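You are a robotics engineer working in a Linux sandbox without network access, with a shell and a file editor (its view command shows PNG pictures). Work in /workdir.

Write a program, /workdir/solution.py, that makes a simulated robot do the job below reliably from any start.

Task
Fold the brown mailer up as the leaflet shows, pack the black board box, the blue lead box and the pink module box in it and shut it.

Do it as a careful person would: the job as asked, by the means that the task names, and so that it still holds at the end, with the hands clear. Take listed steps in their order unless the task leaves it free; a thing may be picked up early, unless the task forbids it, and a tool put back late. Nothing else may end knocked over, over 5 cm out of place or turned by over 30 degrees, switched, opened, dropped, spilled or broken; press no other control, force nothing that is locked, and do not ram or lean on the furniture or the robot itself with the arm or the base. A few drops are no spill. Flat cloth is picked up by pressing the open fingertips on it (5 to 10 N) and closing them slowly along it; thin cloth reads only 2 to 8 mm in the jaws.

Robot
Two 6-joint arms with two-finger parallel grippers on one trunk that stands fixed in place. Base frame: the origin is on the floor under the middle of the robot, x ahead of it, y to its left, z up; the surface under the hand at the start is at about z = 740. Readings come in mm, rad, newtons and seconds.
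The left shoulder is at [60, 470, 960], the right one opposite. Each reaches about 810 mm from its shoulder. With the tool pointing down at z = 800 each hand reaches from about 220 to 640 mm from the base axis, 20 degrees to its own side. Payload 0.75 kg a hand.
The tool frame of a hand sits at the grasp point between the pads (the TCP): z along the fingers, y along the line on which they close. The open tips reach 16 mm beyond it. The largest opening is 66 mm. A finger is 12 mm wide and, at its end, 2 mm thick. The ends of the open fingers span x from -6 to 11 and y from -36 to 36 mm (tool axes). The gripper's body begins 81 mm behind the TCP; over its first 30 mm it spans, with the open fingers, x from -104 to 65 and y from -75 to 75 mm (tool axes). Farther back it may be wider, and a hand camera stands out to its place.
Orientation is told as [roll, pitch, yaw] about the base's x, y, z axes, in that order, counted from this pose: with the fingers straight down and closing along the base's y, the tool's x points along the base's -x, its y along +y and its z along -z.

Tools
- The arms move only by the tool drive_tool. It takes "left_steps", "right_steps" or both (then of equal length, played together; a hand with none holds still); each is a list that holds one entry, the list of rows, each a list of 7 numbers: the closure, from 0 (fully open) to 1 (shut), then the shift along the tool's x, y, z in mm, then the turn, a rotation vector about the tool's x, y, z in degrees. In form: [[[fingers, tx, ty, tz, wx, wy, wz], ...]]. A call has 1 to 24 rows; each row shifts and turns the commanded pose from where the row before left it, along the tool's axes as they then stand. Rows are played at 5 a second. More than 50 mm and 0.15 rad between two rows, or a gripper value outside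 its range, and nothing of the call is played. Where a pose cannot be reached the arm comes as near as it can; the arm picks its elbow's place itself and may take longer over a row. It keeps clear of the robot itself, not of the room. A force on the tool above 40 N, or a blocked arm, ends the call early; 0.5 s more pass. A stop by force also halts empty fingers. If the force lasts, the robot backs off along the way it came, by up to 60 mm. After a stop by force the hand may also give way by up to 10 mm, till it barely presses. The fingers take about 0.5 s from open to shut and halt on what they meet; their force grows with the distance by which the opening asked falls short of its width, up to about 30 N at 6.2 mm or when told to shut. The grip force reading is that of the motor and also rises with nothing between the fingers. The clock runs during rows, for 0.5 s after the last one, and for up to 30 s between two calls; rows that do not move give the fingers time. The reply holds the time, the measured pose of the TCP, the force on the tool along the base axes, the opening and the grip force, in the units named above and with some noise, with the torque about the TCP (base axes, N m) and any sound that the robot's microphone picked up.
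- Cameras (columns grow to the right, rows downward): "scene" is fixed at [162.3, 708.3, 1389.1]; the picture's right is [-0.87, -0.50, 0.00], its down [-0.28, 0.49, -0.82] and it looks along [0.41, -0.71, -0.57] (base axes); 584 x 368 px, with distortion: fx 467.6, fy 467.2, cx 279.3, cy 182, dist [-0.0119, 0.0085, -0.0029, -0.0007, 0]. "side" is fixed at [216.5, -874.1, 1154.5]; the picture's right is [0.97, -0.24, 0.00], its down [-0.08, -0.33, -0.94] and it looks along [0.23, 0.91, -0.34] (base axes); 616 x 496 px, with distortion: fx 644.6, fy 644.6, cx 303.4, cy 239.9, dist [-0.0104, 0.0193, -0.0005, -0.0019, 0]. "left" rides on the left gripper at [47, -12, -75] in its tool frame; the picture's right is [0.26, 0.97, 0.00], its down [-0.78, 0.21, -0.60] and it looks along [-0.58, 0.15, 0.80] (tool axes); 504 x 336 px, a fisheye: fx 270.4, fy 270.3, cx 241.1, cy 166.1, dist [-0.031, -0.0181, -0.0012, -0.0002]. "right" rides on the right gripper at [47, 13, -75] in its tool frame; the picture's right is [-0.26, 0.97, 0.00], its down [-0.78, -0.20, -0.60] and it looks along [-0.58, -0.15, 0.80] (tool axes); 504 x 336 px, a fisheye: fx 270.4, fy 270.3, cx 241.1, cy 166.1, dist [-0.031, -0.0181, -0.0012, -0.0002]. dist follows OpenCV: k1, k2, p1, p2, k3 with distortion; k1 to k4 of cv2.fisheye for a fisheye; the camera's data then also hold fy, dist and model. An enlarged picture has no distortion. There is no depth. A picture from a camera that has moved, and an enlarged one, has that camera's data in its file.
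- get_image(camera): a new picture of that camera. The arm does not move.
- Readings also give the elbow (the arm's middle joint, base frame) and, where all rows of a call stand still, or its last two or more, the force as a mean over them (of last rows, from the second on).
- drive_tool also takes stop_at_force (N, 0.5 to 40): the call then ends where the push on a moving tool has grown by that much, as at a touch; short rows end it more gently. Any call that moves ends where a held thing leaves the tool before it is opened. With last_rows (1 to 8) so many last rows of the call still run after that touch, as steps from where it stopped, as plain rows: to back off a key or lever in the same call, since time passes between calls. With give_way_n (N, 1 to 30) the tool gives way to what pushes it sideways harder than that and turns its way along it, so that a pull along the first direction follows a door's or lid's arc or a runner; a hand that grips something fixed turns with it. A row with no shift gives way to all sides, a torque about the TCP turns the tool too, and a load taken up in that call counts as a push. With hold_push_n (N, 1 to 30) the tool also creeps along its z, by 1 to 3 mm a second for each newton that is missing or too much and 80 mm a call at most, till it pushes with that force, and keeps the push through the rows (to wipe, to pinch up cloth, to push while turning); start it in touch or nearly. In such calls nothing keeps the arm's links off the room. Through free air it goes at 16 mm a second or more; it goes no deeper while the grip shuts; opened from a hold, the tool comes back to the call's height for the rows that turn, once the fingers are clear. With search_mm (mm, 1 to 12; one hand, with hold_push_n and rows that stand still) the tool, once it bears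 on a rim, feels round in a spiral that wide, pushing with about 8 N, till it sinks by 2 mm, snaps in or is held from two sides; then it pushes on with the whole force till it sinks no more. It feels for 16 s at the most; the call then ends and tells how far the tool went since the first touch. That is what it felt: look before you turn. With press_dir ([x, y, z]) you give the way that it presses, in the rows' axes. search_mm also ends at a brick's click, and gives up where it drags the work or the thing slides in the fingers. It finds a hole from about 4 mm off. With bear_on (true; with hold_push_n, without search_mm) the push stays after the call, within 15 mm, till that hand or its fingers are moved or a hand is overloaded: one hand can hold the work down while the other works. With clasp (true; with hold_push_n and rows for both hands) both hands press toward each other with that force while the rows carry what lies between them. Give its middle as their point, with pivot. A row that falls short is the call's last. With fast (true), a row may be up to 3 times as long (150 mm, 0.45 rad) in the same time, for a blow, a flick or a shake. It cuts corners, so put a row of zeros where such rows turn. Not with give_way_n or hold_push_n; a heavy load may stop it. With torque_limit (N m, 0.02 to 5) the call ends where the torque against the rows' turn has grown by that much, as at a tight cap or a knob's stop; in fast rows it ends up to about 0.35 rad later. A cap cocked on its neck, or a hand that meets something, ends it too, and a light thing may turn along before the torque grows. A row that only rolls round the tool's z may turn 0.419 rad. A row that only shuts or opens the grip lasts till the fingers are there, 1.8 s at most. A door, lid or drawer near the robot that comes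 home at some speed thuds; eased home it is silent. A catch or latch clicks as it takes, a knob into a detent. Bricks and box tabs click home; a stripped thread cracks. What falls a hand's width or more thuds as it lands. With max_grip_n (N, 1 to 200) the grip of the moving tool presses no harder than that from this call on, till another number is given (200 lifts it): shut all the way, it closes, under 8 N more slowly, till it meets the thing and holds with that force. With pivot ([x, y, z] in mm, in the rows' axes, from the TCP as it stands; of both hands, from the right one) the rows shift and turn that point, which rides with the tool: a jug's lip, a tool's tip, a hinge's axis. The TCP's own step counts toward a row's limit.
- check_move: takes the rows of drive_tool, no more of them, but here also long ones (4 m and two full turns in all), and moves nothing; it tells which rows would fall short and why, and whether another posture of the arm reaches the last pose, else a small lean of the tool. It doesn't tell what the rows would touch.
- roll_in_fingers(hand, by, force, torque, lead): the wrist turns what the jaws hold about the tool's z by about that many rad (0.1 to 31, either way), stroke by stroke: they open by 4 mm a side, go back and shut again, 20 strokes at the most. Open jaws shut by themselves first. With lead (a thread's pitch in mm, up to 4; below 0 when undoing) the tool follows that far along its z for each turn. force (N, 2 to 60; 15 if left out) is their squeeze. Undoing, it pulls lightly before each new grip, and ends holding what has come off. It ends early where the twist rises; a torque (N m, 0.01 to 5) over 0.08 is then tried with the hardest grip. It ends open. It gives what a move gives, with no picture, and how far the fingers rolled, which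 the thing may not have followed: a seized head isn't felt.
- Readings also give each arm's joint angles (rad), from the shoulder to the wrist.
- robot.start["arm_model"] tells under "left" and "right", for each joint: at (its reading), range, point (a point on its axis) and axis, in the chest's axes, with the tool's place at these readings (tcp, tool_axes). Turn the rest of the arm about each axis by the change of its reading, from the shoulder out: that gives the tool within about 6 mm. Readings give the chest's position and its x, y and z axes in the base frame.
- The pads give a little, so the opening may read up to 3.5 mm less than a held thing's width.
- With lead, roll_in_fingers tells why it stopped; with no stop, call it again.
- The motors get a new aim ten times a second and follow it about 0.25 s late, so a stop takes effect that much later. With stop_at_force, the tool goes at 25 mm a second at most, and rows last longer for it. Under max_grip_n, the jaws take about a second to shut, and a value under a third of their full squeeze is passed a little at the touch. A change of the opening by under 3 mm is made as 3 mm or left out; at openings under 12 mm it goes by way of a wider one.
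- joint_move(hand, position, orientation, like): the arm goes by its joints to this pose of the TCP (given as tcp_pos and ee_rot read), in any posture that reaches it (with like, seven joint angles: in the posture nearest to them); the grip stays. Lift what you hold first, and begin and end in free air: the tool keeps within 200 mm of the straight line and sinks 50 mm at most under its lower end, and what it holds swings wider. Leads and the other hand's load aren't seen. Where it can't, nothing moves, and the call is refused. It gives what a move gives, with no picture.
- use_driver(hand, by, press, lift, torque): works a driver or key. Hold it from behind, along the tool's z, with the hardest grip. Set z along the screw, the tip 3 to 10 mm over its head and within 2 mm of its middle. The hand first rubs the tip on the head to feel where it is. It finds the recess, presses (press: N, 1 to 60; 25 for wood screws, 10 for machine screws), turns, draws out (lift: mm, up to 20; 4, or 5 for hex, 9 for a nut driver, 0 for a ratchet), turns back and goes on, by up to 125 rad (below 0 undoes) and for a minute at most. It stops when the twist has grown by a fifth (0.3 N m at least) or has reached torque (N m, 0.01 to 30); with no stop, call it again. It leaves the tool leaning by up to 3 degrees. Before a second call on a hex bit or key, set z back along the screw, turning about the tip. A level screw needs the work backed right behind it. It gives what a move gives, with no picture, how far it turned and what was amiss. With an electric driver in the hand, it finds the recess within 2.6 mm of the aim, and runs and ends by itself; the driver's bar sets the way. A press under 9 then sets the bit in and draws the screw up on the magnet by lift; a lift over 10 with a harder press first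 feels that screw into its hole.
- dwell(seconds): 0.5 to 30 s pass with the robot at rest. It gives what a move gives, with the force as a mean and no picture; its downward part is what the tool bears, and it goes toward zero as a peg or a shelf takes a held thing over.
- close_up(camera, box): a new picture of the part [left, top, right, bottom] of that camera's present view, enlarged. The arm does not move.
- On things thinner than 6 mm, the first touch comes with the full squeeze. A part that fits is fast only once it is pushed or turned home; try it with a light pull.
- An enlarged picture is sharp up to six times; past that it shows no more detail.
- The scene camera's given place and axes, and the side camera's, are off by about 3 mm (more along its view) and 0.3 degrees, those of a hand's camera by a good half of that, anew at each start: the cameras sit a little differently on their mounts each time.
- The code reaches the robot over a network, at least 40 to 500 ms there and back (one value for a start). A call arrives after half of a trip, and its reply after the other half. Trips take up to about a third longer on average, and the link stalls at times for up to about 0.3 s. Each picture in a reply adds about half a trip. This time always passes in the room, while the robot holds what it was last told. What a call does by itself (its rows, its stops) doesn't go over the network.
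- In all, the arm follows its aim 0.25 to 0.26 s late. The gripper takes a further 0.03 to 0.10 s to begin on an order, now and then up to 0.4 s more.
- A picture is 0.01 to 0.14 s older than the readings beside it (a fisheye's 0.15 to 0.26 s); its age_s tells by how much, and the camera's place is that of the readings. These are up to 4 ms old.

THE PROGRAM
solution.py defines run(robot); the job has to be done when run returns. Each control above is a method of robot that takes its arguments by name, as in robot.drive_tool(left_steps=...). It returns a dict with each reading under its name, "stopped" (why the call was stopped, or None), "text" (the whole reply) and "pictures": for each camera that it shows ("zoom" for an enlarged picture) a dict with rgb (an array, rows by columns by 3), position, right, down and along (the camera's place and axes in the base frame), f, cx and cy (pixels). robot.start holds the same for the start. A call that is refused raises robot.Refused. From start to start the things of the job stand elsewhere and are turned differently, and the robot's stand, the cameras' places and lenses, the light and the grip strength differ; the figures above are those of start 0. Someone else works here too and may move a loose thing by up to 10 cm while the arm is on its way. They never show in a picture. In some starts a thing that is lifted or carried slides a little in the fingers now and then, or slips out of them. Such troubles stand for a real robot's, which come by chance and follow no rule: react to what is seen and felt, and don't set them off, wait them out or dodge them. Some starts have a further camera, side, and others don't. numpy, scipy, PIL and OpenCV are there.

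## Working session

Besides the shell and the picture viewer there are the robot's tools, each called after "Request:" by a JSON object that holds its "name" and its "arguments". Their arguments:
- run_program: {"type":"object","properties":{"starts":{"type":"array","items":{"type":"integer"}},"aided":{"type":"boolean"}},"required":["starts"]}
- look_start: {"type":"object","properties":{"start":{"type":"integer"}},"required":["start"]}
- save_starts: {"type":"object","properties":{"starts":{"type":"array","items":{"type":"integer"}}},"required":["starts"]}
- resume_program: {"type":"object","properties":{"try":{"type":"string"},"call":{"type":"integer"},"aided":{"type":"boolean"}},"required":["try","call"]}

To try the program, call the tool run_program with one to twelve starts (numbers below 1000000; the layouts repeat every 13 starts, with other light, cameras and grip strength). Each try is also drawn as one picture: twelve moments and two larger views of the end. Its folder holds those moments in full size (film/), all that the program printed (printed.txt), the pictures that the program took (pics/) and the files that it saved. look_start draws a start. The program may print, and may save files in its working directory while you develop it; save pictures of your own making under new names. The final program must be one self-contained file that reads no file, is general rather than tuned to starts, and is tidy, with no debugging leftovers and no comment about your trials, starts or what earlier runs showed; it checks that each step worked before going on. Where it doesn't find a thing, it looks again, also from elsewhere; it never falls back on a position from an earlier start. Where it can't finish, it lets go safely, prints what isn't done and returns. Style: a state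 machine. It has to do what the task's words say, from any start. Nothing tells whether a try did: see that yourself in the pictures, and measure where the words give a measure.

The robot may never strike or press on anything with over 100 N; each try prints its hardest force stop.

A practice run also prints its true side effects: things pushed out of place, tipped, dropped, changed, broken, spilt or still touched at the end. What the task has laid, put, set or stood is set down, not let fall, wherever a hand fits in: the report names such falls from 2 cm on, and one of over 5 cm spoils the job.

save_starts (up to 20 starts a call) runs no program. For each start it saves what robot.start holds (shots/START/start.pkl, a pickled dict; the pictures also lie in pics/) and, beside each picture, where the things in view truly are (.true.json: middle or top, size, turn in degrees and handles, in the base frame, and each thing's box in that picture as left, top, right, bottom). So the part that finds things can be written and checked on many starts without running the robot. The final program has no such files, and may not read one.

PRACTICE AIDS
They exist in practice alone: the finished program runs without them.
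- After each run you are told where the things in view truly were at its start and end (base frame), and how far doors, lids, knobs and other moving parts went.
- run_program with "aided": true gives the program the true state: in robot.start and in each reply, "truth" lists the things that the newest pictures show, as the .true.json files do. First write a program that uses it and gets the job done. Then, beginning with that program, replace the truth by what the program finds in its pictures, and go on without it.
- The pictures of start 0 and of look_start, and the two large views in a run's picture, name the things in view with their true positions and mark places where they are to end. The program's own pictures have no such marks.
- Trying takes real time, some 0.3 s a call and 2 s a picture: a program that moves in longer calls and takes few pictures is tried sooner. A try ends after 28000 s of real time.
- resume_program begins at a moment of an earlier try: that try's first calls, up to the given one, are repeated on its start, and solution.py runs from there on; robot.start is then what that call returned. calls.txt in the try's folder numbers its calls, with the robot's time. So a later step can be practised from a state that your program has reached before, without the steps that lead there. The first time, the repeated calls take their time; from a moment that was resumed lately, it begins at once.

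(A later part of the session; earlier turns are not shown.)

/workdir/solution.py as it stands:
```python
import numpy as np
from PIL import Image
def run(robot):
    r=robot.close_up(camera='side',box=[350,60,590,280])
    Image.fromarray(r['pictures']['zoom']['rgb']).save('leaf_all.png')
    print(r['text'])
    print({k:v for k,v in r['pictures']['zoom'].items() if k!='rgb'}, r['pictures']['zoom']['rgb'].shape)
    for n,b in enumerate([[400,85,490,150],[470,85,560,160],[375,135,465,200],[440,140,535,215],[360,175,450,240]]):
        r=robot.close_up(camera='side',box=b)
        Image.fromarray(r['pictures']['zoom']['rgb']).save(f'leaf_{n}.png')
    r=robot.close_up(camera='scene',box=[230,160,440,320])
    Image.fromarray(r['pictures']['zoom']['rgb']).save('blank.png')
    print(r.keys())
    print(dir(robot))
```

View /workdir/tmp/leaf.png

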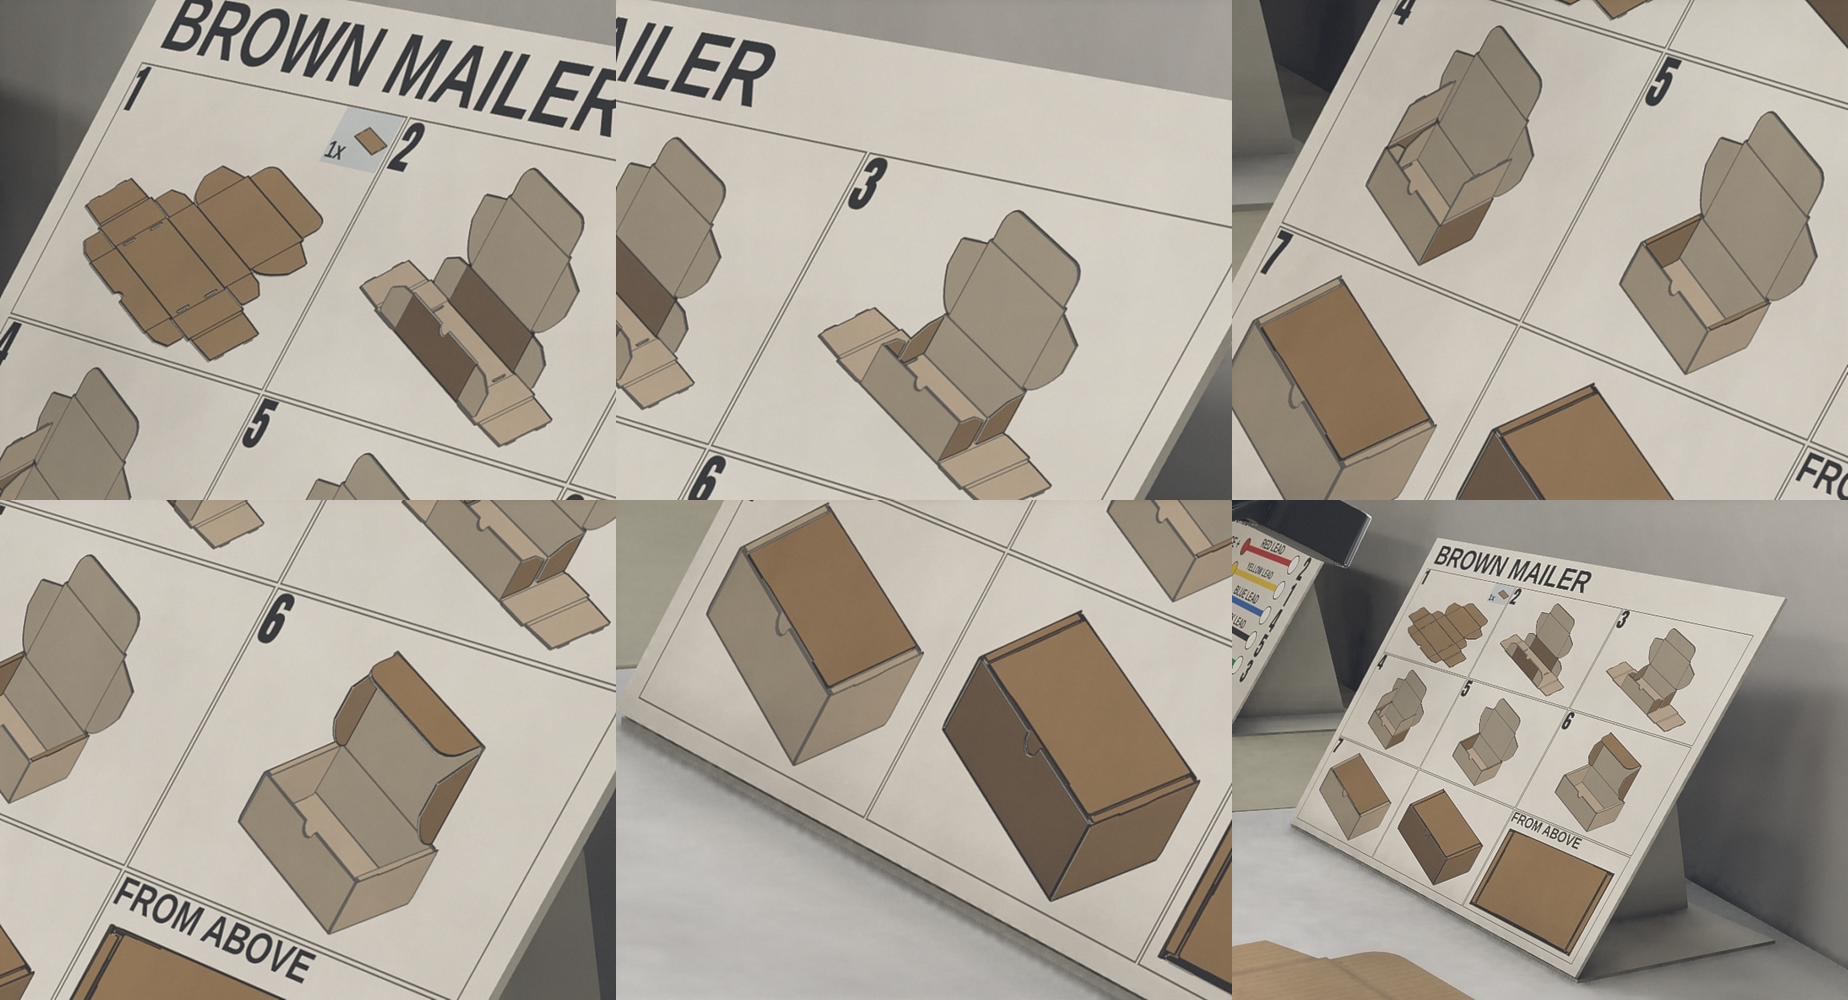

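View /workdir/runs/002_start0/blank.png

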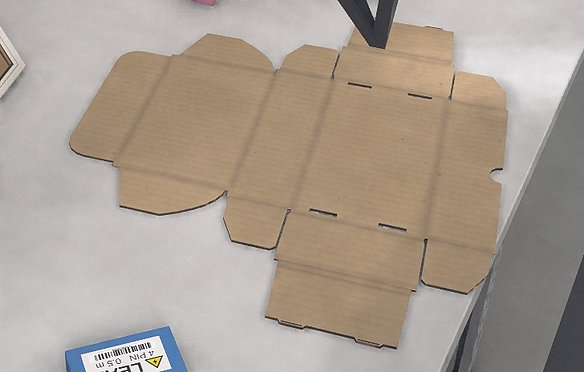

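```bash
cd /workdir; python3 -c "
import cv2, numpy as np
def R(f,s=(616,420)): return cv2.resize(cv2.imread(f),s)
rows=[]
for i in [12,10,4]:
    rows.append(np.hstack([R(f'shots/{i}/pics/000_{c}.png') for c in ['scene','side','left']]))
cv2.imwrite('tmp/a.png',np.vstack(rows))
import json,glob
T={}
for i in range(13):
  for f in sorted(glob.glob(f'shots/{i}/pics/*.true.json')):
    for t in json.load(open(f))['things']: T[t['name']]=(i,t)
print(list(T))
"
```

```text
['brown mailer', 'black board box', 'brown mailer inside', 'blue lead box', 'pink module box', 'brown mailer right front ear', 'brown mailer right wall top', 'brown mailer right outer wall', 'brown mailer right inner wall', 'brown mailer right back ear', 'brown mailer left wall top', 'brown mailer left inner wall', 'brown mailer left outer wall', 'brown mailer front wall', 'brown mailer left front ear', 'brown mailer left back ear', 'brown mailer back wall', 'brown mailer left lid wing', 'brown mailer lid', 'brown mailer right lid wing', 'brown mailer tuck flap']
```

View /workdir/tmp/a.png

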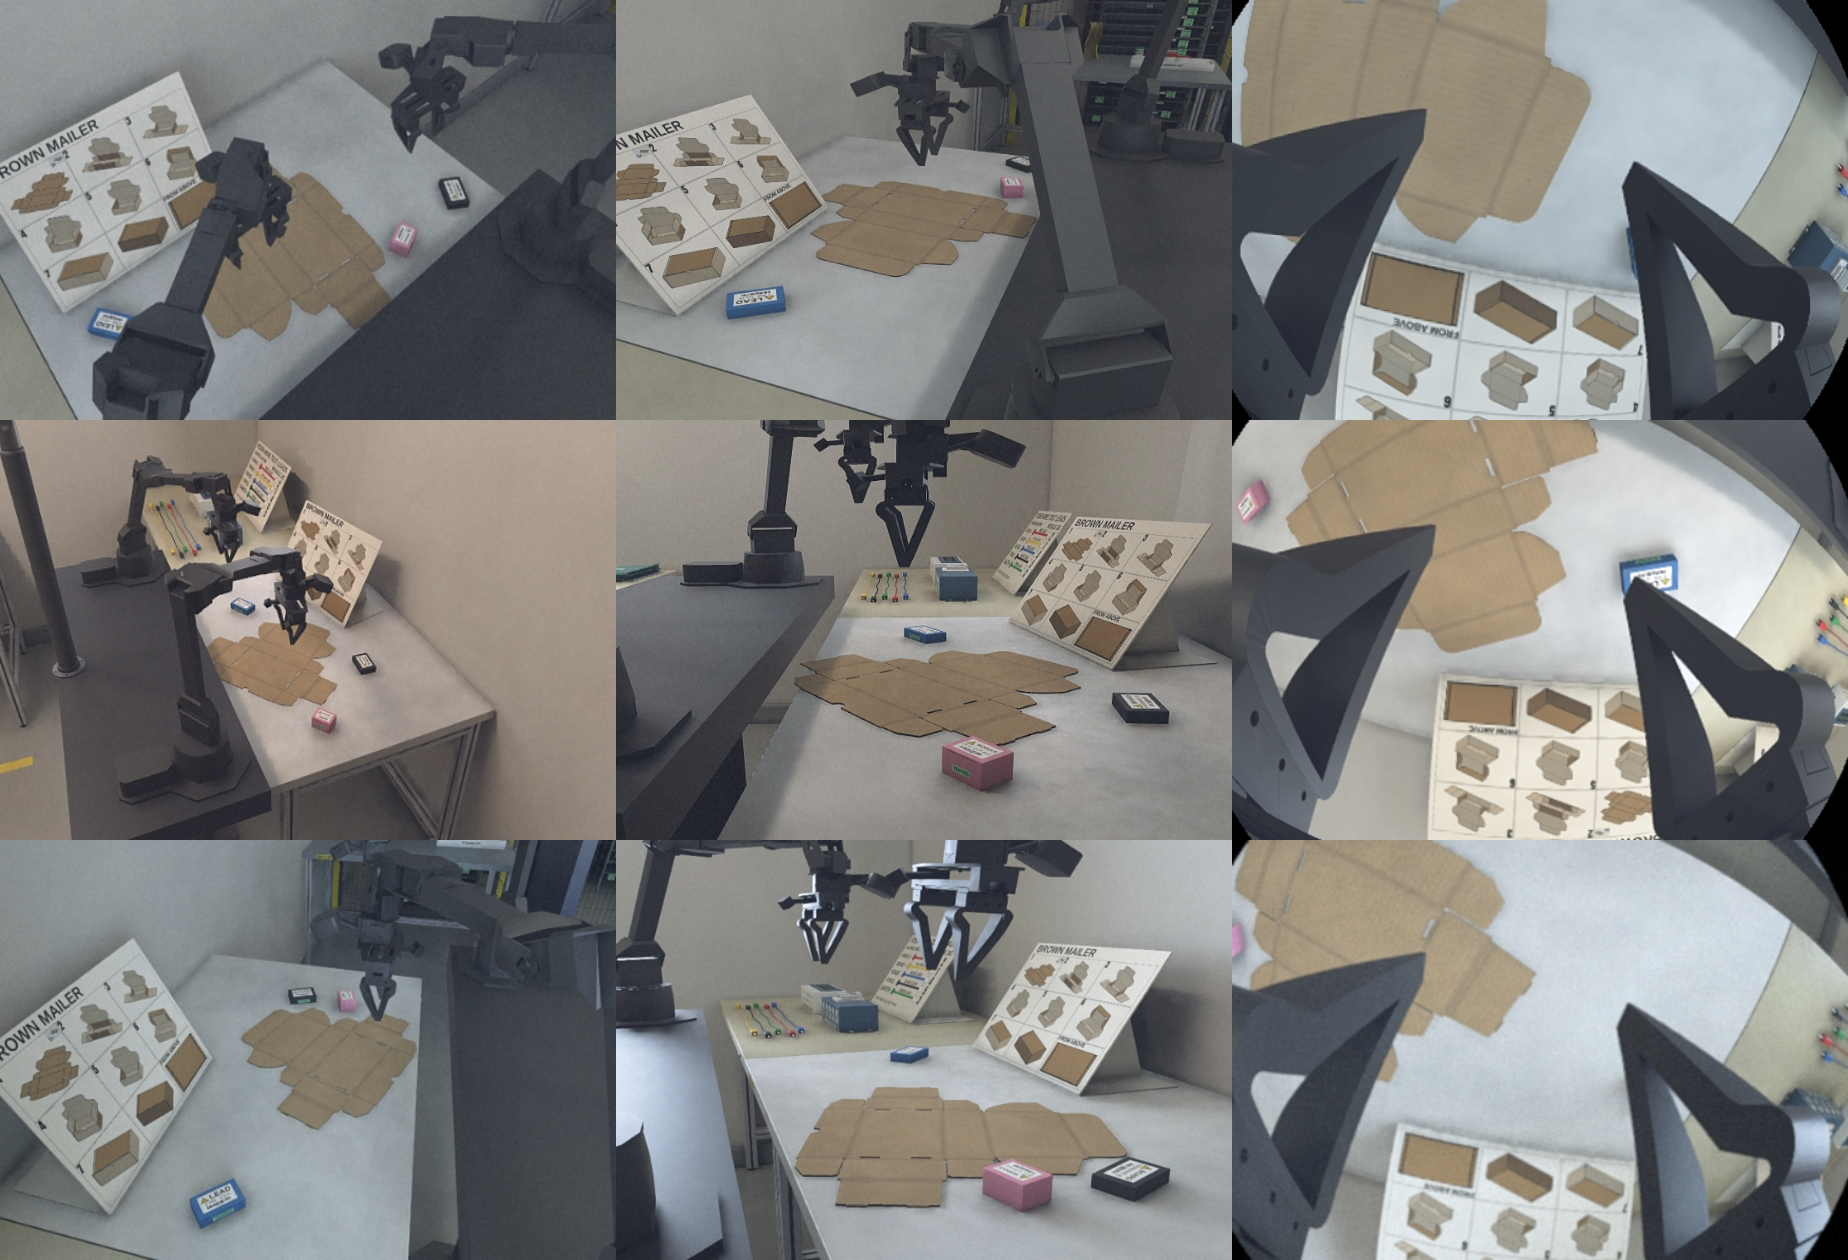

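```bash
cd /workdir; sed -i "s|^    a=np.array.*$|    a=None|; s|^    th=np.arctan2.*$|    th=np.radians(m['yaw']+90)|" tmp/geo.py; python3 tmp/geo.py
```

```text
0 12.0 12.0 16
1 -12.0 -12.0 16
2 31.0 31.0 16
3 1.0 1.0 16
4 -21.0 -21.0 16
5 6.0 6.0 16
6 -4.0 -4.0 16
7 24.0 24.0 16
8 30.0 30.0 16
9 13.0 13.0 16
10 36.0 36.0 16
11 -6.0 -6.0 16
12 86.0 86.0 16
brown mailer {'centre': [0.0, 0.0, 0.0]} 13
brown mailer back wall {'centre': [85.7, -0.2, 0.0], 'pivot': [56.5, 0.1, 0.0], 'ax': [0.0, -1.0, 0.0], 'so': [90.0, 0.0]} 6
brown mailer front wall {'centre': [-85.3, 0.1, 0.0], 'pivot': [-56.4, 0.1, 0.0], 'ax': [-0.0, 1.0, 0.0], 'so': [90.0, 0.0]} 11
brown mailer inside {'top': [3.8, 0.1, 2.0]} 13
brown mailer left back ear {'centre': [83.9, 125.0, 0.0], 'pivot': [86.2, 100.0, 0.0], 'h': [80.2, 144.4, 0.0], 'ax': [1.0, 0.0, 0.0], 'so': [90.0, 0.0]} 12
brown mailer left front ear {'centre': [-84.4, 124.8, 0.0], 'pivot': [-86.5, 99.9, 0.0], 'h': [-80.2, 144.4, 0.0], 'ax': [1.0, 0.0, 0.0], 'so': [90.0, 0.0]} 13
brown mailer left inner wall {'centre': [-0.4, 196.7, 0.0], 'pivot': [-0.2, 168.0, 0.0], 'h': [-0.1, 217.4, 0.0], 'ax': [1.0, 0.0, 0.0], 'so': [90.0, 0.0]} 12
brown mailer left lid wing {'centre': [170.1, 113.3, 0.0], 'pivot': [167.5, 92.1, 0.0], 'h': [182.2, 133.0, 0.0], 'ax': [1.0, 0.0, 0.0], 'so': [90.0, 0.0]} 5
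brown mailer left outer wall {'centre': [-0.1, 132.6, 0.0], 'pivot': [-0.1, 103.3, 0.0], 'ax': [1.0, 0.0, 0.0], 'so': [90.0, 0.0]} 13
brown mailer left wall top {'centre': [-0.2, 164.8, 0.0], 'pivot': [-0.1, 161.4, 0.0], 'ax': [1.0, 0.0, 0.0], 'so': [90.0, 0.0]} 13
brown mailer lid {'centre': [169.2, -0.2, 0.0], 'pivot': [114.4, -0.2, 0.0], 'ax': [-0.0, -1.0, 0.0], 'so': [90.0, 0.0]} 4
brown mailer right back ear {'centre': [83.8, -124.7, 0.0], 'pivot': [86.0, -99.8, 0.0], 'h': [80.0, -144.4, 0.0], 'ax': [-1.0, -0.0, 0.0], 'so': [90.0, 0.0]} 10
brown mailer right front ear {'centre': [-84.2, -124.9, 0.0], 'pivot': [-86.4, -99.9, 0.0], 'h': [-80.2, -144.3, 0.0], 'ax': [-1.0, -0.0, 0.0], 'so': [90.0, 0.0]} 8
brown mailer right inner wall {'centre': [-0.1, -196.6, 0.0], 'pivot': [-0.1, -168.1, 0.0], 'h': [-0.2, -217.4, 0.0], 'ax': [-1.0, -0.0, 0.0], 'so': [90.0, 0.0]} 11
brown mailer right lid wing {'centre': [170.7, -112.5, 0.0], 'pivot': [168.2, -90.9, 0.0], 'h': [182.7, -132.3, 0.0], 'ax': [-1.0, -0.0, 0.0], 'so': [90.0, 0.0]} 4
brown mailer right outer wall {'centre': [-0.2, -132.5, 0.0], 'pivot': [-0.2, -103.1, 0.0], 'ax': [-1.0, -0.0, 0.0], 'so': [90.0, 0.0]} 10
brown mailer right wall top {'centre': [0.0, -164.8, 0.0], 'pivot': [0.0, -161.3, 0.0], 'ax': [-1.0, -0.0, 0.0], 'so': [90.0, 0.0]} 10
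brown mailer tuck flap {'centre': [249.5, 1.4, 0.0], 'pivot': [224.4, 1.7, 0.0], 'h': [267.5, 1.7, 0.0], 'ax': [0.0, -1.0, 0.0], 'so': [90.0, 0.0]} 1
```

```bash
cd /workdir; mkdir -p dev; cat > dev/base0.py <<'E'
import numpy as np, cv2, pickle, time
from scipy.spatial.transform import Rotation as Rot
np.set_printoptions(precision=1,suppress=True,linewidth=160)
R0=np.diag([-1.,1,-1])
def rd(r,h):
    return np.array(r[h+'_tcp_pos'],float), Rot.from_euler('xyz',r[h+'_ee_rot']).as_matrix()@R0
def save(r,cam,name):
    p=r['pictures'][cam]
    cv2.imwrite(name+'.png',p['rgb'][:,:,::-1])
E
cat dev/base0.py > solution.py; cat >> solution.py <<'E'
def run(robot):
    t=time.time()
    r=robot.drive_tool(left_steps=[[[0,0,0,0,0,0,0]]])
    print(time.time()-t, r['text'], list(r.keys()), list(r['pictures']))
    for k in range(3):
        t=time.time()
        r=robot.drive_tool(left_steps=[[[0,0,0,20,0,0,0]]])
        print(time.time()-t,r['time'],r['left_tcp_pos'],r['left_ee_rot'],r['left_ft_force'])
    for k in range(4):
        r=robot.drive_tool(left_steps=[[[0,0,0,0,0,0,0]]])
        print(r['time'],r['left_tcp_pos'],r['left_ee_rot'],r['left_ft_force'])
    for k in range(8):
        r=robot.drive_tool(left_steps=[[[0,0,0,-1,0,0,0]]])
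        print(r['time'],r['left_tcp_pos'],r['left_ee_rot'],r['left_ft_force'])
    for k in range(8):
        r=robot.drive_tool(left_steps=[[[0,-2,0,0,0,0,0]]])
        print(r['time'],r['left_tcp_pos'],r['left_ee_rot'],r['left_ft_force'])
    t=time.time()
    r=robot.dwell(seconds=0.5)
    print(time.time()-t,r['text'])
    r=robot.check_move(left_steps=[[[0,-100,0,0,0,0,0],[0,0,0,0,0,80,0],[0,-600,0,0,0,0,0]]])
    print(r)
    t=time.time()
    r=robot.get_image(camera='left')
    print(time.time()-t,r['text'],list(r.keys()))
    r=robot.drive_tool(left_steps=[[[0,0,0,0,5,5,8]]*6])
    print(r['text'])
    r=robot.joint_move(hand='left',position=[350,200,900],orientation=[0,0,0])
    print(r['text'])
    r=robot.drive_tool(left_steps=[[[1,0,0,0,0,0,0]]*2])
    print(r['text'])
    r=robot.drive_tool(left_steps=[[[1,0,0,30,0,0,0]]*6],stop_at_force=5)
    print(r['text'])
    r=robot.drive_tool(left_steps=[[[1,0,0,0,0,0,0]]*2])
    print(r['text'])
    r=robot.drive_tool(left_steps=[[[1,0,0,-20,0,0,0]]*2])
    print(r['text'])
E
```

```text
(no output)
```

Request:
{"name": "run_program", "arguments": {"starts": [0]}}

```text
start 0: the program crashed; ended at 25 s after 28 calls; force stops 0; side effects: none; picture: runs/003_start0/film.png
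truly, at the start (base frame, mm): brown mailer middle [376.0, -58.0, 741.0], turned -78.0 degrees; black board box middle [497.0, -342.0, 749.0], turned -174.0 degrees; brown mailer inside top [380.0, -57.0, 743.0], turned -78.0 degrees; blue lead box middle [441.0, 276.0, 750.0], turned 47.0 degrees; pink module box middle [647.0, -234.0, 757.0], turned -85.0 degrees; brown mailer right front ear middle [320.0, -198.0, 741.0], turned to -0.0 degrees (shut 90.0, open 0.0); brown mailer right wall top middle [410.0, -219.0, 741.0], turned to 0.0 degrees (shut 90.0, open 0.0); brown mailer right outer wall middle [404.0, -188.0, 741.0], turned to -0.0 degrees (shut 90.0, open 0.0); brown mailer right inner wall middle [417.0, -251.0, 741.0], turned to 0.0 degrees (shut 90.0, open 0.0); brown mailer right back ear middle [484.0, -163.0, 741.0], turned to 0.0 degrees (shut 90.0, open 0.0); brown mailer left wall top middle [342.0, 103.0, 741.0], turned to 0.0 degrees (shut 90.0, open 0.0); brown mailer left inner wall middle [335.0, 134.0, 741.0], turned to 0.0 degrees (shut 90.0, open 0.0); brown mailer left outer wall middle [349.0, 71.0, 741.0], turned to -0.0 degrees (shut 90.0, open 0.0); brown mailer front wall middle [293.0, -76.0, 741.0], turned to 0.0 degrees (shut 90.0, open 0.0); brown mailer left front ear middle [268.0, 46.0, 741.0], turned to -0.0 degrees (shut 90.0, open 0.0); brown mailer left back ear middle [432.0, 81.0, 741.0], turned to 0.0 degrees (shut 90.0, open 0.0)
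truly, at the end (base frame, mm): brown mailer middle [376.0, -58.0, 741.0], turned -78.0 degrees; black board box middle [497.0, -342.0, 749.0], turned -174.0 degrees; brown mailer inside top [380.0, -57.0, 743.0], turned -78.0 degrees; blue lead box middle [441.0, 276.0, 750.0], turned 47.0 degrees; pink module box middle [647.0, -234.0, 757.0], turned -85.0 degrees; brown mailer left wall top middle [342.0, 103.0, 741.0], turned to 0.0 degrees (shut 90.0, open 0.0); brown mailer left inner wall middle [335.0, 134.0, 741.0], turned to 0.0 degrees (shut 90.0, open 0.0); brown mailer left outer wall middle [349.0, 71.0, 741.0], turned to -0.0 degrees (shut 90.0, open 0.0); brown mailer right front ear middle [320.0, -198.0, 741.0], turned to -0.0 degrees (shut 90.0, open 0.0); brown mailer right wall top middle [410.0, -219.0, 741.0], turned to 0.0 degrees (shut 90.0, open 0.0); brown mailer right outer wall middle [404.0, -188.0, 741.0], turned to -0.0 degrees (shut 90.0, open 0.0); brown mailer left back ear middle [432.0, 81.0, 741.0], turned to 0.0 degrees (shut 90.0, open 0.0); brown mailer right inner wall middle [417.0, -251.0, 741.0], turned to 0.0 degrees (shut 90.0, open 0.0); brown mailer left front ear middle [268.0, 46.0, 741.0], turned to -0.0 degrees (shut 90.0, open 0.0); brown mailer right back ear middle [484.0, -163.0, 741.0], turned to 0.0 degrees (shut 90.0, open 0.0); brown mailer front wall middle [293.0, -76.0, 741.0], turned to 0.0 degrees (shut 90.0, open 0.0)
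truly, parts that move: brown mailer right front ear turns from 90 (shut) to 0 (open) degrees: -0 at the start, -0 to -0 on the way, -0 at the end; brown mailer right wall top turns from 90 (shut) to 0 (open) degrees: 0 at the start, 0 to 0 on the way, 0 at the end; brown mailer right outer wall turns from 90 (shut) to 0 (open) degrees: -0 at the start, -0 to -0 on the way, -0 at the end; brown mailer right inner wall turns from 90 (shut) to 0 (open) degrees: 0 at the start, 0 to 0 on the way, 0 at the end; brown mailer right back ear turns from 90 (shut) to 0 (open) degrees: 0 at the start, 0 to 0 on the way, 0 at the end; brown mailer left wall top turns from 90 (shut) to 0 (open) degrees: 0 at the start, 0 to 0 on the way, 0 at the end; brown mailer left inner wall turns from 90 (shut) to 0 (open) degrees: 0 at the start, 0 to 0 on the way, 0 at the end; brown mailer left outer wall turns from 90 (shut) to 0 (open) degrees: -0 at the start, -0 to -0 on the way, -0 at the end
59.9] [0.019, 0.016, -0.003] [-0.4, 1.8, -0.6]
15.2 [334.0, 113.4, 960.8] [0.019, 0.018, -0.003] [-1.7, 2.3, -0.9]
16.1 [334.6, 112.9, 962.0] [0.017, 0.016, -0.004] [-1.9, 2.5, -1.0]
17.1 [335.5, 112.3, 963.8] [0.014, 0.012, -0.005] [-1.8, 3.3, -0.1]
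18.1 [337.2, 112.9, 963.6] [0.014, 0.012, -0.005] [-2.6, 4.0, -1.5]
19.0 [339.4, 112.5, 963.4] [0.014, 0.012, -0.005] [-3.1, 2.5, -0.2]
20.0 [341.9, 112.5, 963.5] [0.014, 0.012, -0.003] [-2.7, 3.6, -0.3]
20.9 [344.1, 112.0, 963.6] [0.014, 0.012, -0.003] [-2.8, 2.8, -0.9]
21.9 [345.2, 112.2, 963.5] [0.014, 0.012, -0.005] [-2.3, 2.3, -1.1]
22.8 [347.2, 112.0, 963.2] [0.016, 0.014, -0.005] [-3.6, 2.9, -0.7]
0.5658140182495117 time: 24.1
left_tcp_pos: [347.4, 112.0, 963.3]
left_ee_rot: [0.016, 0.014, -0.005]
left_ft_force: [-3.0, 2.4, -0.6]
left_mean force: [-3.02, 2.65, -0.82]
left_ft_torque: [-0.06, 0.0, 0.01]
left_finger_gap: 66.0
left_finger_force: 0.1
left_joint angles: [0.894, 0.384, 0.0, 1.363, 0.002, 1.415, 0.888]
left_elbow: [165.0, 339.0, 1216.0]
right_tcp_pos: [357.2, -216.8, 973.3]
right_ee_rot: [-0.01, 0.013, 0.002]
right_ft_force: [1.0, -0.5, -0.3]
right_mean force: [0.38, 0.33, 0.32]
right_ft_torque: [-0.06, -0.03, -0.02]
right_finger_gap: 66.0
right_finger_force: 0.0
right_joint angles: [0.705, 0.148, 0.0, 1.674, 0.0, 1.335, 0.702]
right_elbow: [138.9, -403.2, 1248.0]
chest position: [-0.2, 0.0, 960.1]
chest axes: [[1.0, 0.0, 0.0], [0.0, 1.0, 0.0], [0.0, 0.0, 1.0]]
{'stopped': None, 'text': 'left hand would fall short: row 2, 3 (row 2: joint 5 at its end (1 is at the shoulder); short by 3.0 mm and 1.117 rad; no clear posture reaches the last pose from here)', 'left hand would fall short': 'row 2, 3 (row 2: joint 5 at its end (1 is at the shoulder); short by 3.0 mm and 1.117 rad; no clear posture reaches the last pose from here)', 'pictures': {}}
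0.6271793842315674 taken ['stopped', 'text', 'taken', 'pictures']
Traceback (most recent call last):
  File "solution.py", line 35, in run
    r=robot.drive_tool(left_steps=[[[0,0,0,0,5,5,8]]*6])
Refused: row 1 steps farther than a row can; nothing moved
```

```bash
cd /workdir; head -40 runs/003_start0/printed.txt | cut -c1-700; ls runs/003_start0/pics | wc -l
```

```text
0.34086012840270996 time: 0.9
left_tcp_pos: [335.3, 112.1, 1014.5]
left_ee_rot: [0.016, 0.014, -0.003]
left_ft_force: [1.0, -0.4, -0.1]
left_mean force: [0.65, -1.05, 0.5]
left_ft_torque: [0.06, 0.01, 0.01]
left_finger_gap: 66.0
left_finger_force: 0.2
left_joint angles: [0.915, 0.339, 0.0, 1.262, 0.002, 1.562, 0.909]
left_elbow: [154.9, 347.1, 1222.9]
right_tcp_pos: [357.6, -216.5, 973.8]
right_ee_rot: [-0.01, 0.011, 0.003]
right_ft_force: [0.9, -0.2, 1.1]
right_mean force: [-0.03, -0.08, -0.38]
right_ft_torque: [-0.04, 0.01, 0.01]
right_finger_gap: 66.0
right_finger_force: 0.1
right_joint angles: [0.707, 0.15, 0.0, 1.672, 0.0, 1.337, 0.703]
right_elbow: [138.9, -403.2, 1248.0]
left joints allow a turn about the tool's z of: [3.84, -2.094]
chest position: [-0.2, 0.0, 960.1]
chest axes: [[1.0, 0.0, 0.0], [0.0, 1.0, 0.0], [0.0, 0.0, 1.0]] ['stopped', 'text', 'time', 'left_tcp_pos', 'left_ee_rot', 'left_ft_force', 'left_mean force', 'left_ft_torque', 'left_finger_gap', 'left_finger_force', 'left_joint angles', 'left_elbow', 'right_tcp_pos', 'right_ee_rot', 'right_ft_force', 'right_mean force', 'right_ft_torque', 'right_finger_gap', 'right_finger_force', 'right_joint angles', 'right_elbow', "left joints allow a turn about the tool's z of", 'chest position', 'chest axes', 'pictures'] []
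0.3232541084289551 1.8 [335.9, 111.1, 998.7] [0.009, 0.009, -0.003] [1.3, -1.0, 1.6]
0.3401525020599365 2.8 [335.1, 112.1, 981.6] [0.005, 0.005, -0.004] [0.2, -0.3, 1.9]
0.32567620277404785 3.7 [336.1, 111.0, 961.9] [0.005, 0.005, -0.004] [0.4, -1.1, 0.9]
4.7 [336.1, 110.8, 960.8] [0.005, 0.005, -0.004] [-0.2, -0.2, 1.6]
5.6 [336.0, 110.9, 960.6] [0.005, 0.007, -0.004] [0.1, -0.2, 1.2]
6.5 [336.0, 111.0, 960.4] [0.007, 0.007, -0.003] [0.2, 0.2, 0.4]
7.5 [335.5, 111.3, 960.4] [0.007, 0.007, -0.003] [0.2, 0.0, 1.4]
8.4 [335.5, 111.4, 960.2] [0.007, 0.007, -0.003] [-0.2, 0.1, 1.0]
9.4 [335.4, 111.5, 960.0] [0.007, 0.007, -0.003] [-1.0, 0.3, 0.0]
10.4 [335.4, 111.8, 960.0] [0.009, 0.009, -0.003] [-0.5, -0.2, 0.6]
11.3 [335.1, 112.1, 959.9] [0.01, 0.011, -0.004] [0.7, -0.1, 0.4]
12.3 [334.4, 112.8, 959.9] [0.014, 0.012, -0.004] [-2.0, 0.4, -0.1]
13.3 [334.0, 113.3, 960.0] [0.018, 0.014, -0.004] [-1.3, 2.7, -0.8]
14.2 [334.0, 113.5, 959.9] [0.019, 0.016, -0.003] [-0.4, 1.8, -0.6]
15.2 [334.0, 113.4, 960.8] [0.019, 0.018, -0.003] [-1.7, 2.3, -0.9]
16.1 [334.6, 112.9, 962.0] [0.017, 0.016, -0.004] [-1.9, 2.5, -1.0]
17.1 [335.5, 112.3, 963.8] [0.014, 0.012, -0.005] [-1.8, 3.3, -0.1]
18.1 [337.2, 112.9, 963.6] [0.014, 0.012, -0.005] [-2.6, 4.0, -1.5]
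10
```

```bash
cd /workdir; cat > dev/base0.py <<'E'
import numpy as np, cv2, pickle, time, json
from scipy.spatial.transform import Rotation as Rot, Slerp
np.set_printoptions(precision=1,suppress=True,linewidth=160)
R0=np.diag([-1.,1,-1])
def rd(r,h):
    return np.array(r[h+'_tcp_pos'],float), Rot.from_euler('xyz',r[h+'_ee_rot']).as_matrix()@R0
def rot(axis,deg):
    a={'x':[1,0,0],'y':[0,1,0],'z':[0,0,1]}.get(axis,axis) if isinstance(axis,str) else axis
    a=np.array(a,float)
    return Rot.from_rotvec(a/np.linalg.norm(a)*np.radians(deg)).as_matrix()
def frame(z,y):
    z=np.array(z,float); z/=np.linalg.norm(z); y=np.array(y,float); y=y-z*(y@z); y/=np.linalg.norm(y)
    return np.column_stack([np.cross(y,z),y,z])
class Bot:
    def __init__(s,robot):
        s.robot=robot; s.r=robot.start; s.cmd={}; s.grip={}
        for h in ('left','right'):
            s.cmd[h]=rd(s.r,h); s.grip[h]=0.
        s.n=0
    def pose(s,h): return rd(s.r,h)
    def plan(s,h,way,mm=30,deg=7):
        p,R=s.cmd[h]; g=s.grip[h]; out=[]
        for w in way:
            q=p if w[0] is None else np.array(w[0],float); Q=R if w[1] is None else w[1]; g2=w[2] if len(w)>2 else g
            rv=Rot.from_matrix(R.T@Q).as_rotvec()
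            n=max(1,int(np.ceil(max(np.linalg.norm(q-p)/mm,np.degrees(np.linalg.norm(rv))/deg))))
            for i in range(1,n+1):
                out.append((p+(q-p)*i/n,R@Rot.from_rotvec(rv*i/n).as_matrix(),g2))
            p,R,g=q,Q,g2
        return out
    def go(s,left=None,right=None,mm=30,deg=7,**kw):
        P={h:s.plan(h,w,mm,deg) for h,w in (('left',left),('right',right)) if w}
        n=max(len(v) for v in P.values())
        for h in P: P[h]+= [P[h][-1]]*(n-len(P[h]))
        for a in range(0,n,24):
            args={}
            for h in P:
                p,R=s.cmd[h]; rows=[]
                for q,Q,g in P[h][a:a+24]:
                    rows.append([float(g),*(R.T@(q-p)).tolist(),*np.degrees(Rot.from_matrix(R.T@Q).as_rotvec()).tolist()]); p,R=q,Q
                args[h+'_steps']=[rows]; s.cmd[h]=(p,R); s.grip[h]=g
            s.r=s.robot.drive_tool(**args,**kw)
            extra=[l for l in s.r['text'].split('\n') if not l.startswith(('left_','right_','chest','time','left joints','right joints'))]
            if extra: print('   !',extra)
            if s.r['stopped']:
                for h in P: s.cmd[h]=s.pose(h)
                break
        return s.r
    def say(s,h,tag=''):
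        p,R=s.pose(h); q,Q=s.cmd[h]
        print(tag,h,'t',s.r['time'],'p',p,'err',p-q,np.degrees(Rot.from_matrix(R@Q.T).as_rotvec()),'F',np.array(s.r[h+'_ft_force']),'gap',s.r[h+'_finger_gap'])
    def pic(s,cam,name=None,at=None,size=200):
        if at is None:
            r=s.robot.get_image(camera=cam); p=r['pictures'][cam]
        else:
            c=s.robot.start['pictures'][cam]; d=np.array(at)-c['position']; z=d@c['along']
            u=c['cx']+c['f']*(d@c['right'])/z; v=c['cy']+c['f']*(d@c['down'])/z; w=c['f']*size/z/2
            H,W=c['rgb'].shape[:2]; hh=w*H/W
            box=[max(0,u-w),max(0,v-hh),min(W,u+w),min(H,v+hh)]
            r=s.robot.close_up(camera=cam,box=[int(b) for b in box]); p=r['pictures']['zoom']
        s.truth={t['name']:t for t in r.get('truth',[])} if isinstance(r.get('truth'),list) else r.get('truth')
        if name:
            cv2.imwrite(name+'.png',p['rgb'][:,:,::-1])
            pickle.dump(dict(pic=p,r=s.r,truth=s.truth),open(name+'.pkl','wb'))
        return p
E
cat dev/base0.py > solution.py; cat >> solution.py <<'E'
def run(robot):
    b=Bot(robot)
    print(type(robot.start['truth']))
    b.go(left=[([300,350,1050],R0)],right=[([330,-480,960],R0)])
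    b.say('left'); b.say('right')
    th=np.radians(12); M=rot('z',12); c=np.array([376,-58,743.])
    k=0
    for u in (-60,70,200):
        for v in (-140,0,140):
            b.pic('scene',f'bl{k}',at=c+M@[u,v,0],size=200); k+=1
    cam=robot.start['pictures']['side']['position']
    P=np.array([330,-480,960.])
    d=P-cam; d/=np.linalg.norm(d)
    z=np.array([0,0,-1.]); z-=d*(d@z)
    for n,(R,g) in enumerate([(frame(z,d),0),(frame(z,d),1),(frame(z,np.cross(d,z)),1),(frame(z,np.cross(d,z)),0)]):
        b.go(right=[(P,R,g),(P,R,g),(P,R,g)]); b.say('right')
        b.pic('side',f'g{n}',at=P-R[:,2]*25,size=130)
        b.pic('side',f'G{n}',at=P-R[:,2]*90,size=330)
        b.pic('right',f'h{n}')
E
```

```text
(no output)
```

Request:
{"name": "run_program", "arguments": {"starts": [0], "aided": true}}

```text
start 0: the program ran to its end; ended at 20 s after 26 calls; force stops 0; side effects: none; picture: runs/004_start0/film.png
truly, at the start (base frame, mm): brown mailer middle [376.0, -58.0, 741.0], turned -78.0 degrees; black board box middle [497.0, -342.0, 749.0], turned -174.0 degrees; brown mailer inside top [380.0, -57.0, 743.0], turned -78.0 degrees; blue lead box middle [441.0, 276.0, 750.0], turned 47.0 degrees; pink module box middle [647.0, -234.0, 757.0], turned -85.0 degrees; brown mailer right front ear middle [320.0, -198.0, 741.0], turned to -0.0 degrees (shut 90.0, open 0.0); brown mailer right wall top middle [410.0, -219.0, 741.0], turned to 0.0 degrees (shut 90.0, open 0.0); brown mailer right outer wall middle [404.0, -188.0, 741.0], turned to -0.0 degrees (shut 90.0, open 0.0); brown mailer right inner wall middle [417.0, -251.0, 741.0], turned to 0.0 degrees (shut 90.0, open 0.0); brown mailer right back ear middle [484.0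, -163.0, 741.0], turned to 0.0 degrees (shut 90.0, open 0.0); brown mailer left wall top middle [342.0, 103.0, 741.0], turned to 0.0 degrees (shut 90.0, open 0.0); brown mailer left inner wall middle [335.0, 134.0, 741.0], turned to 0.0 degrees (shut 90.0, open 0.0); brown mailer left outer wall middle [349.0, 71.0, 741.0], turned to -0.0 degrees (shut 90.0, open 0.0); brown mailer front wall middle [293.0, -76.0, 741.0], turned to 0.0 degrees (shut 90.0, open 0.0); brown mailer left front ear middle [268.0, 46.0, 741.0], turned to -0.0 degrees (shut 90.0, open 0.0); brown mailer left back ear middle [432.0, 81.0, 741.0], turned to 0.0 degrees (shut 90.0, open 0.0)
truly, at the end (base frame, mm): brown mailer middle [376.0, -58.0, 741.0], turned -78.0 degrees; black board box middle [497.0, -342.0, 749.0], turned -174.0 degrees; brown mailer inside top [380.0, -57.0, 743.0], turned -78.0 degrees; blue lead box middle [441.0, 276.0, 750.0], turned 47.0 degrees; pink module box middle [647.0, -234.0, 757.0], turned -85.0 degrees; brown mailer right inner wall middle [417.0, -251.0, 741.0], turned to 0.0 degrees (shut 90.0, open 0.0); brown mailer right wall top middle [410.0, -219.0, 741.0], turned to 0.0 degrees (shut 90.0, open 0.0); brown mailer right front ear middle [320.0, -198.0, 741.0], turned to -0.0 degrees (shut 90.0, open 0.0); brown mailer right outer wall middle [404.0, -188.0, 741.0], turned to -0.0 degrees (shut 90.0, open 0.0); brown mailer left inner wall middle [335.0, 134.0, 741.0], turned to 0.0 degrees (shut 90.0, open 0.0); brown mailer left wall top middle [342.0, 103.0, 741.0], turned to 0.0 degrees (shut 90.0, open 0.0); brown mailer right back ear middle [484.0, -163.0, 741.0], turned to 0.0 degrees (shut 90.0, open 0.0); brown mailer left outer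 wall middle [349.0, 71.0, 741.0], turned to -0.0 degrees (shut 90.0, open 0.0); brown mailer left back ear middle [432.0, 81.0, 741.0], turned to 0.0 degrees (shut 90.0, open 0.0); brown mailer left front ear middle [268.0, 46.0, 741.0], turned to -0.0 degrees (shut 90.0, open 0.0)
truly, parts that move: brown mailer right front ear turns from 90 (shut) to 0 (open) degrees: -0 at the start, -0 to -0 on the way, -0 at the end; brown mailer right wall top turns from 90 (shut) to 0 (open) degrees: 0 at the start, 0 to 0 on the way, 0 at the end; brown mailer right outer wall turns from 90 (shut) to 0 (open) degrees: -0 at the start, -0 to -0 on the way, -0 at the end; brown mailer right inner wall turns from 90 (shut) to 0 (open) degrees: 0 at the start, 0 to 0 on the way, 0 at the end; brown mailer right back ear turns from 90 (shut) to 0 (open) degrees: 0 at the start, 0 to 0 on the way, 0 at the end; brown mailer left wall top turns from 90 (shut) to 0 (open) degrees: 0 at the start, 0 to 0 on the way, 0 at the end; brown mailer left inner wall turns from 90 (shut) to 0 (open) degrees: 0 at the start, 0 to 0 on the way, 0 at the end; brown mailer left outer wall turns from 90 (shut) to 0 (open) degrees: -0 at the start, -0 to -0 on the way, -0 at the end
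<class 'list'>
 left t 2.5 p [ 299.6  349.5 1048.9] err [-0.4 -0.5 -1.1] [-0.2 -0.1 -0. ] F [ 2.3 -1.2  0.8] gap 66.0
 right t 2.5 p [ 329.8 -477.3  956.7] err [-0.2  2.7 -3.3] [0.8 0.3 0.2] F [ 3.3  0.4 -0.4] gap 66.0
 right t 8.1 p [ 327.2 -479.7  958.3] err [-2.8  0.3 -1.7] [ 1.  -0.  -0.2] F [-2.7 -1.1 -0.7] gap 66.0
 right t 10.9 p [ 327.6 -479.8  958.6] err [-2.4  0.2 -1.4] [ 0.9  0.  -0.2] F [-2.  -0.3 -1.3] gap 0.0
 right t 15.9 p [ 328.7 -479.2  958.5] err [-1.3  0.8 -1.5] [ 0.6 -0.1 -0.6] F [-0.8 -0.3 -0.3] gap 0.0
 right t 18.8 p [ 328.9 -479.   958.6] err [-1.1  1.  -1.4] [ 0.7  0.  -0.3] F [-0.4 -0.3 -0.6] gap 66.0
```

```bash
cd /workdir; cat > dev/mont.py <<'E'
import sys,cv2,numpy as np,glob,os
# usage: mont.py cols width files...
cols=int(sys.argv[1]); W=int(sys.argv[2]); fs=[]
for a in sys.argv[3:]: fs+=sorted(glob.glob(a))
ims=[]
for f in fs:
    i=cv2.imread(f); i=cv2.resize(i,(W,int(i.shape[0]*W/i.shape[1])),interpolation=cv2.INTER_AREA if W<i.shape[1] else cv2.INTER_CUBIC)
    cv2.putText(i,os.path.basename(f)[:-4],(4,14),0,0.5,(0,255,255),1); ims.append(i)
rows=[]
for a in range(0,len(ims),cols):
    r=ims[a:a+cols]; H=max(i.shape[0] for i in r)
    r=[np.pad(i,((0,H-i.shape[0]),(0,0),(0,0))) for i in r]+[np.zeros((H,W,3),np.uint8)]*(cols-len(r))
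    rows.append(np.hstack(r))
cv2.imwrite('/workdir/tmp/m.png',np.vstack(rows))
E
python3 dev/mont.py 4 480 'runs/004_start0/g?.png' 'runs/004_start0/G?.png' 'runs/004_start0/h?.png'
```

```text
(no output)
```

View /workdir/tmp/m.png

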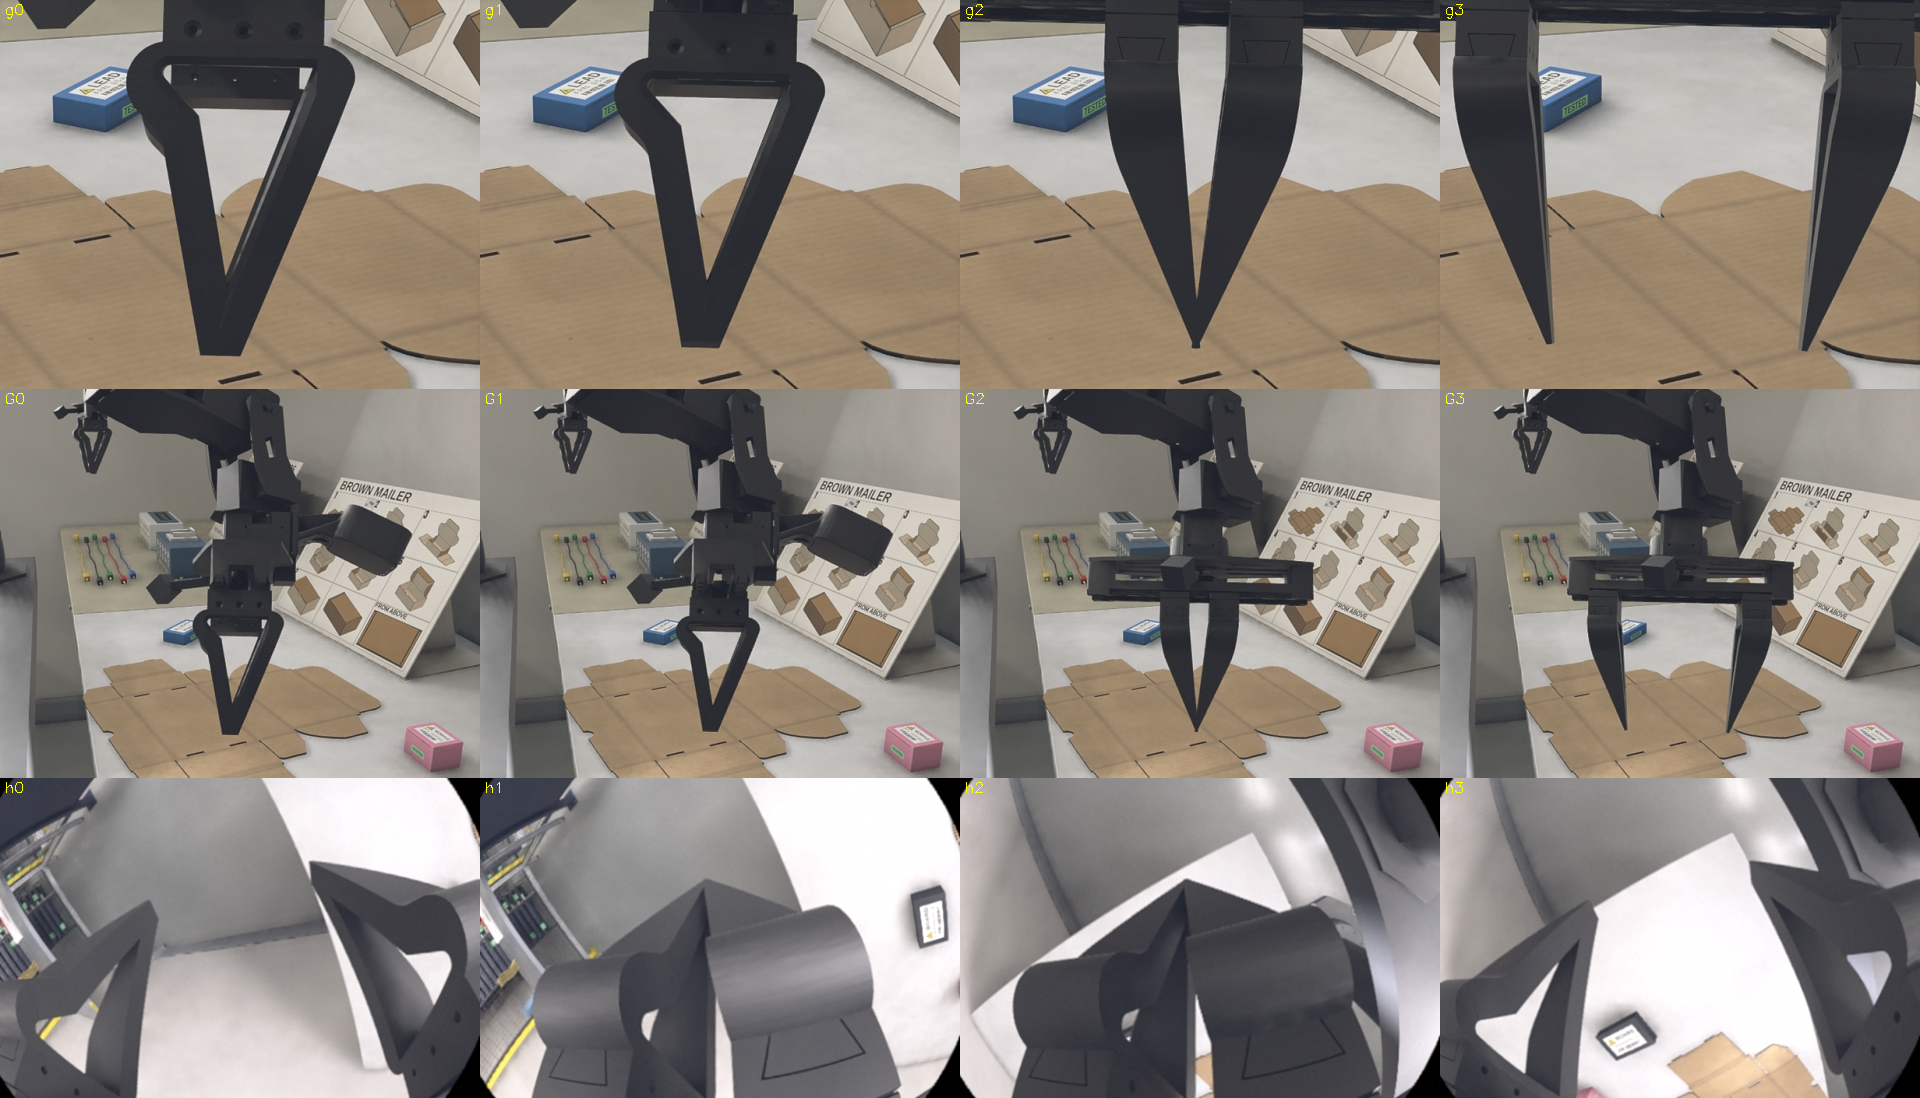

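```bash
cd /workdir; cat > tmp/rect.py <<'E'
import pickle,numpy as np,cv2
th=np.radians(12); c=np.array([376,-58,742.8])
S=3.2
us=np.arange(-130,300,1/S); vs=np.arange(245,-245,-1/S)
U,V=np.meshgrid(us,vs)
X=np.stack([c[0]+np.cos(th)*U-np.sin(th)*V,c[1]+np.sin(th)*U+np.cos(th)*V,U*0+c[2]],-1)
acc=np.zeros(U.shape+(3,)); W=np.zeros(U.shape)
for k in range(9):
    p=pickle.load(open(f'runs/004_start0/bl{k}.pkl','rb'))['pic']
    d=X-p['position']; z=d@p['along']
    x=p['cx']+p['f']*(d@p['right'])/z; y=p['cy']+p['f']*(d@p['down'])/z
    H,Wd=p['rgb'].shape[:2]
    im=cv2.remap(p['rgb'],x.astype('f4'),y.astype('f4'),cv2.INTER_CUBIC)
    w=np.clip(np.minimum(np.minimum(x,Wd-1-x),np.minimum(y,H-1-y)),0,50)
    acc+=im*w[...,None]; W+=w
im=(acc/np.maximum(W,1e-6)[...,None]).astype('u1')[:,:,::-1].copy()
cv2.imwrite('tmp/rect_raw.png',im)
for u in range(-120,300,20):
    x=int((u+130)*S); cv2.putText(im,str(u),(x-10,12),0,0.4,(0,0,255),1)
    for v in range(-240,245,20):
        y=int((245-v)*S); cv2.circle(im,(x,y),1,(255,0,0),-1)
for v in range(-240,245,20): cv2.putText(im,str(v),(0,int((245-v)*S)+4),0,0.4,(0,0,255),1)
cv2.imwrite('tmp/rect.png',im)
E
python3 tmp/rect.py
```

```text
(no output)
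```

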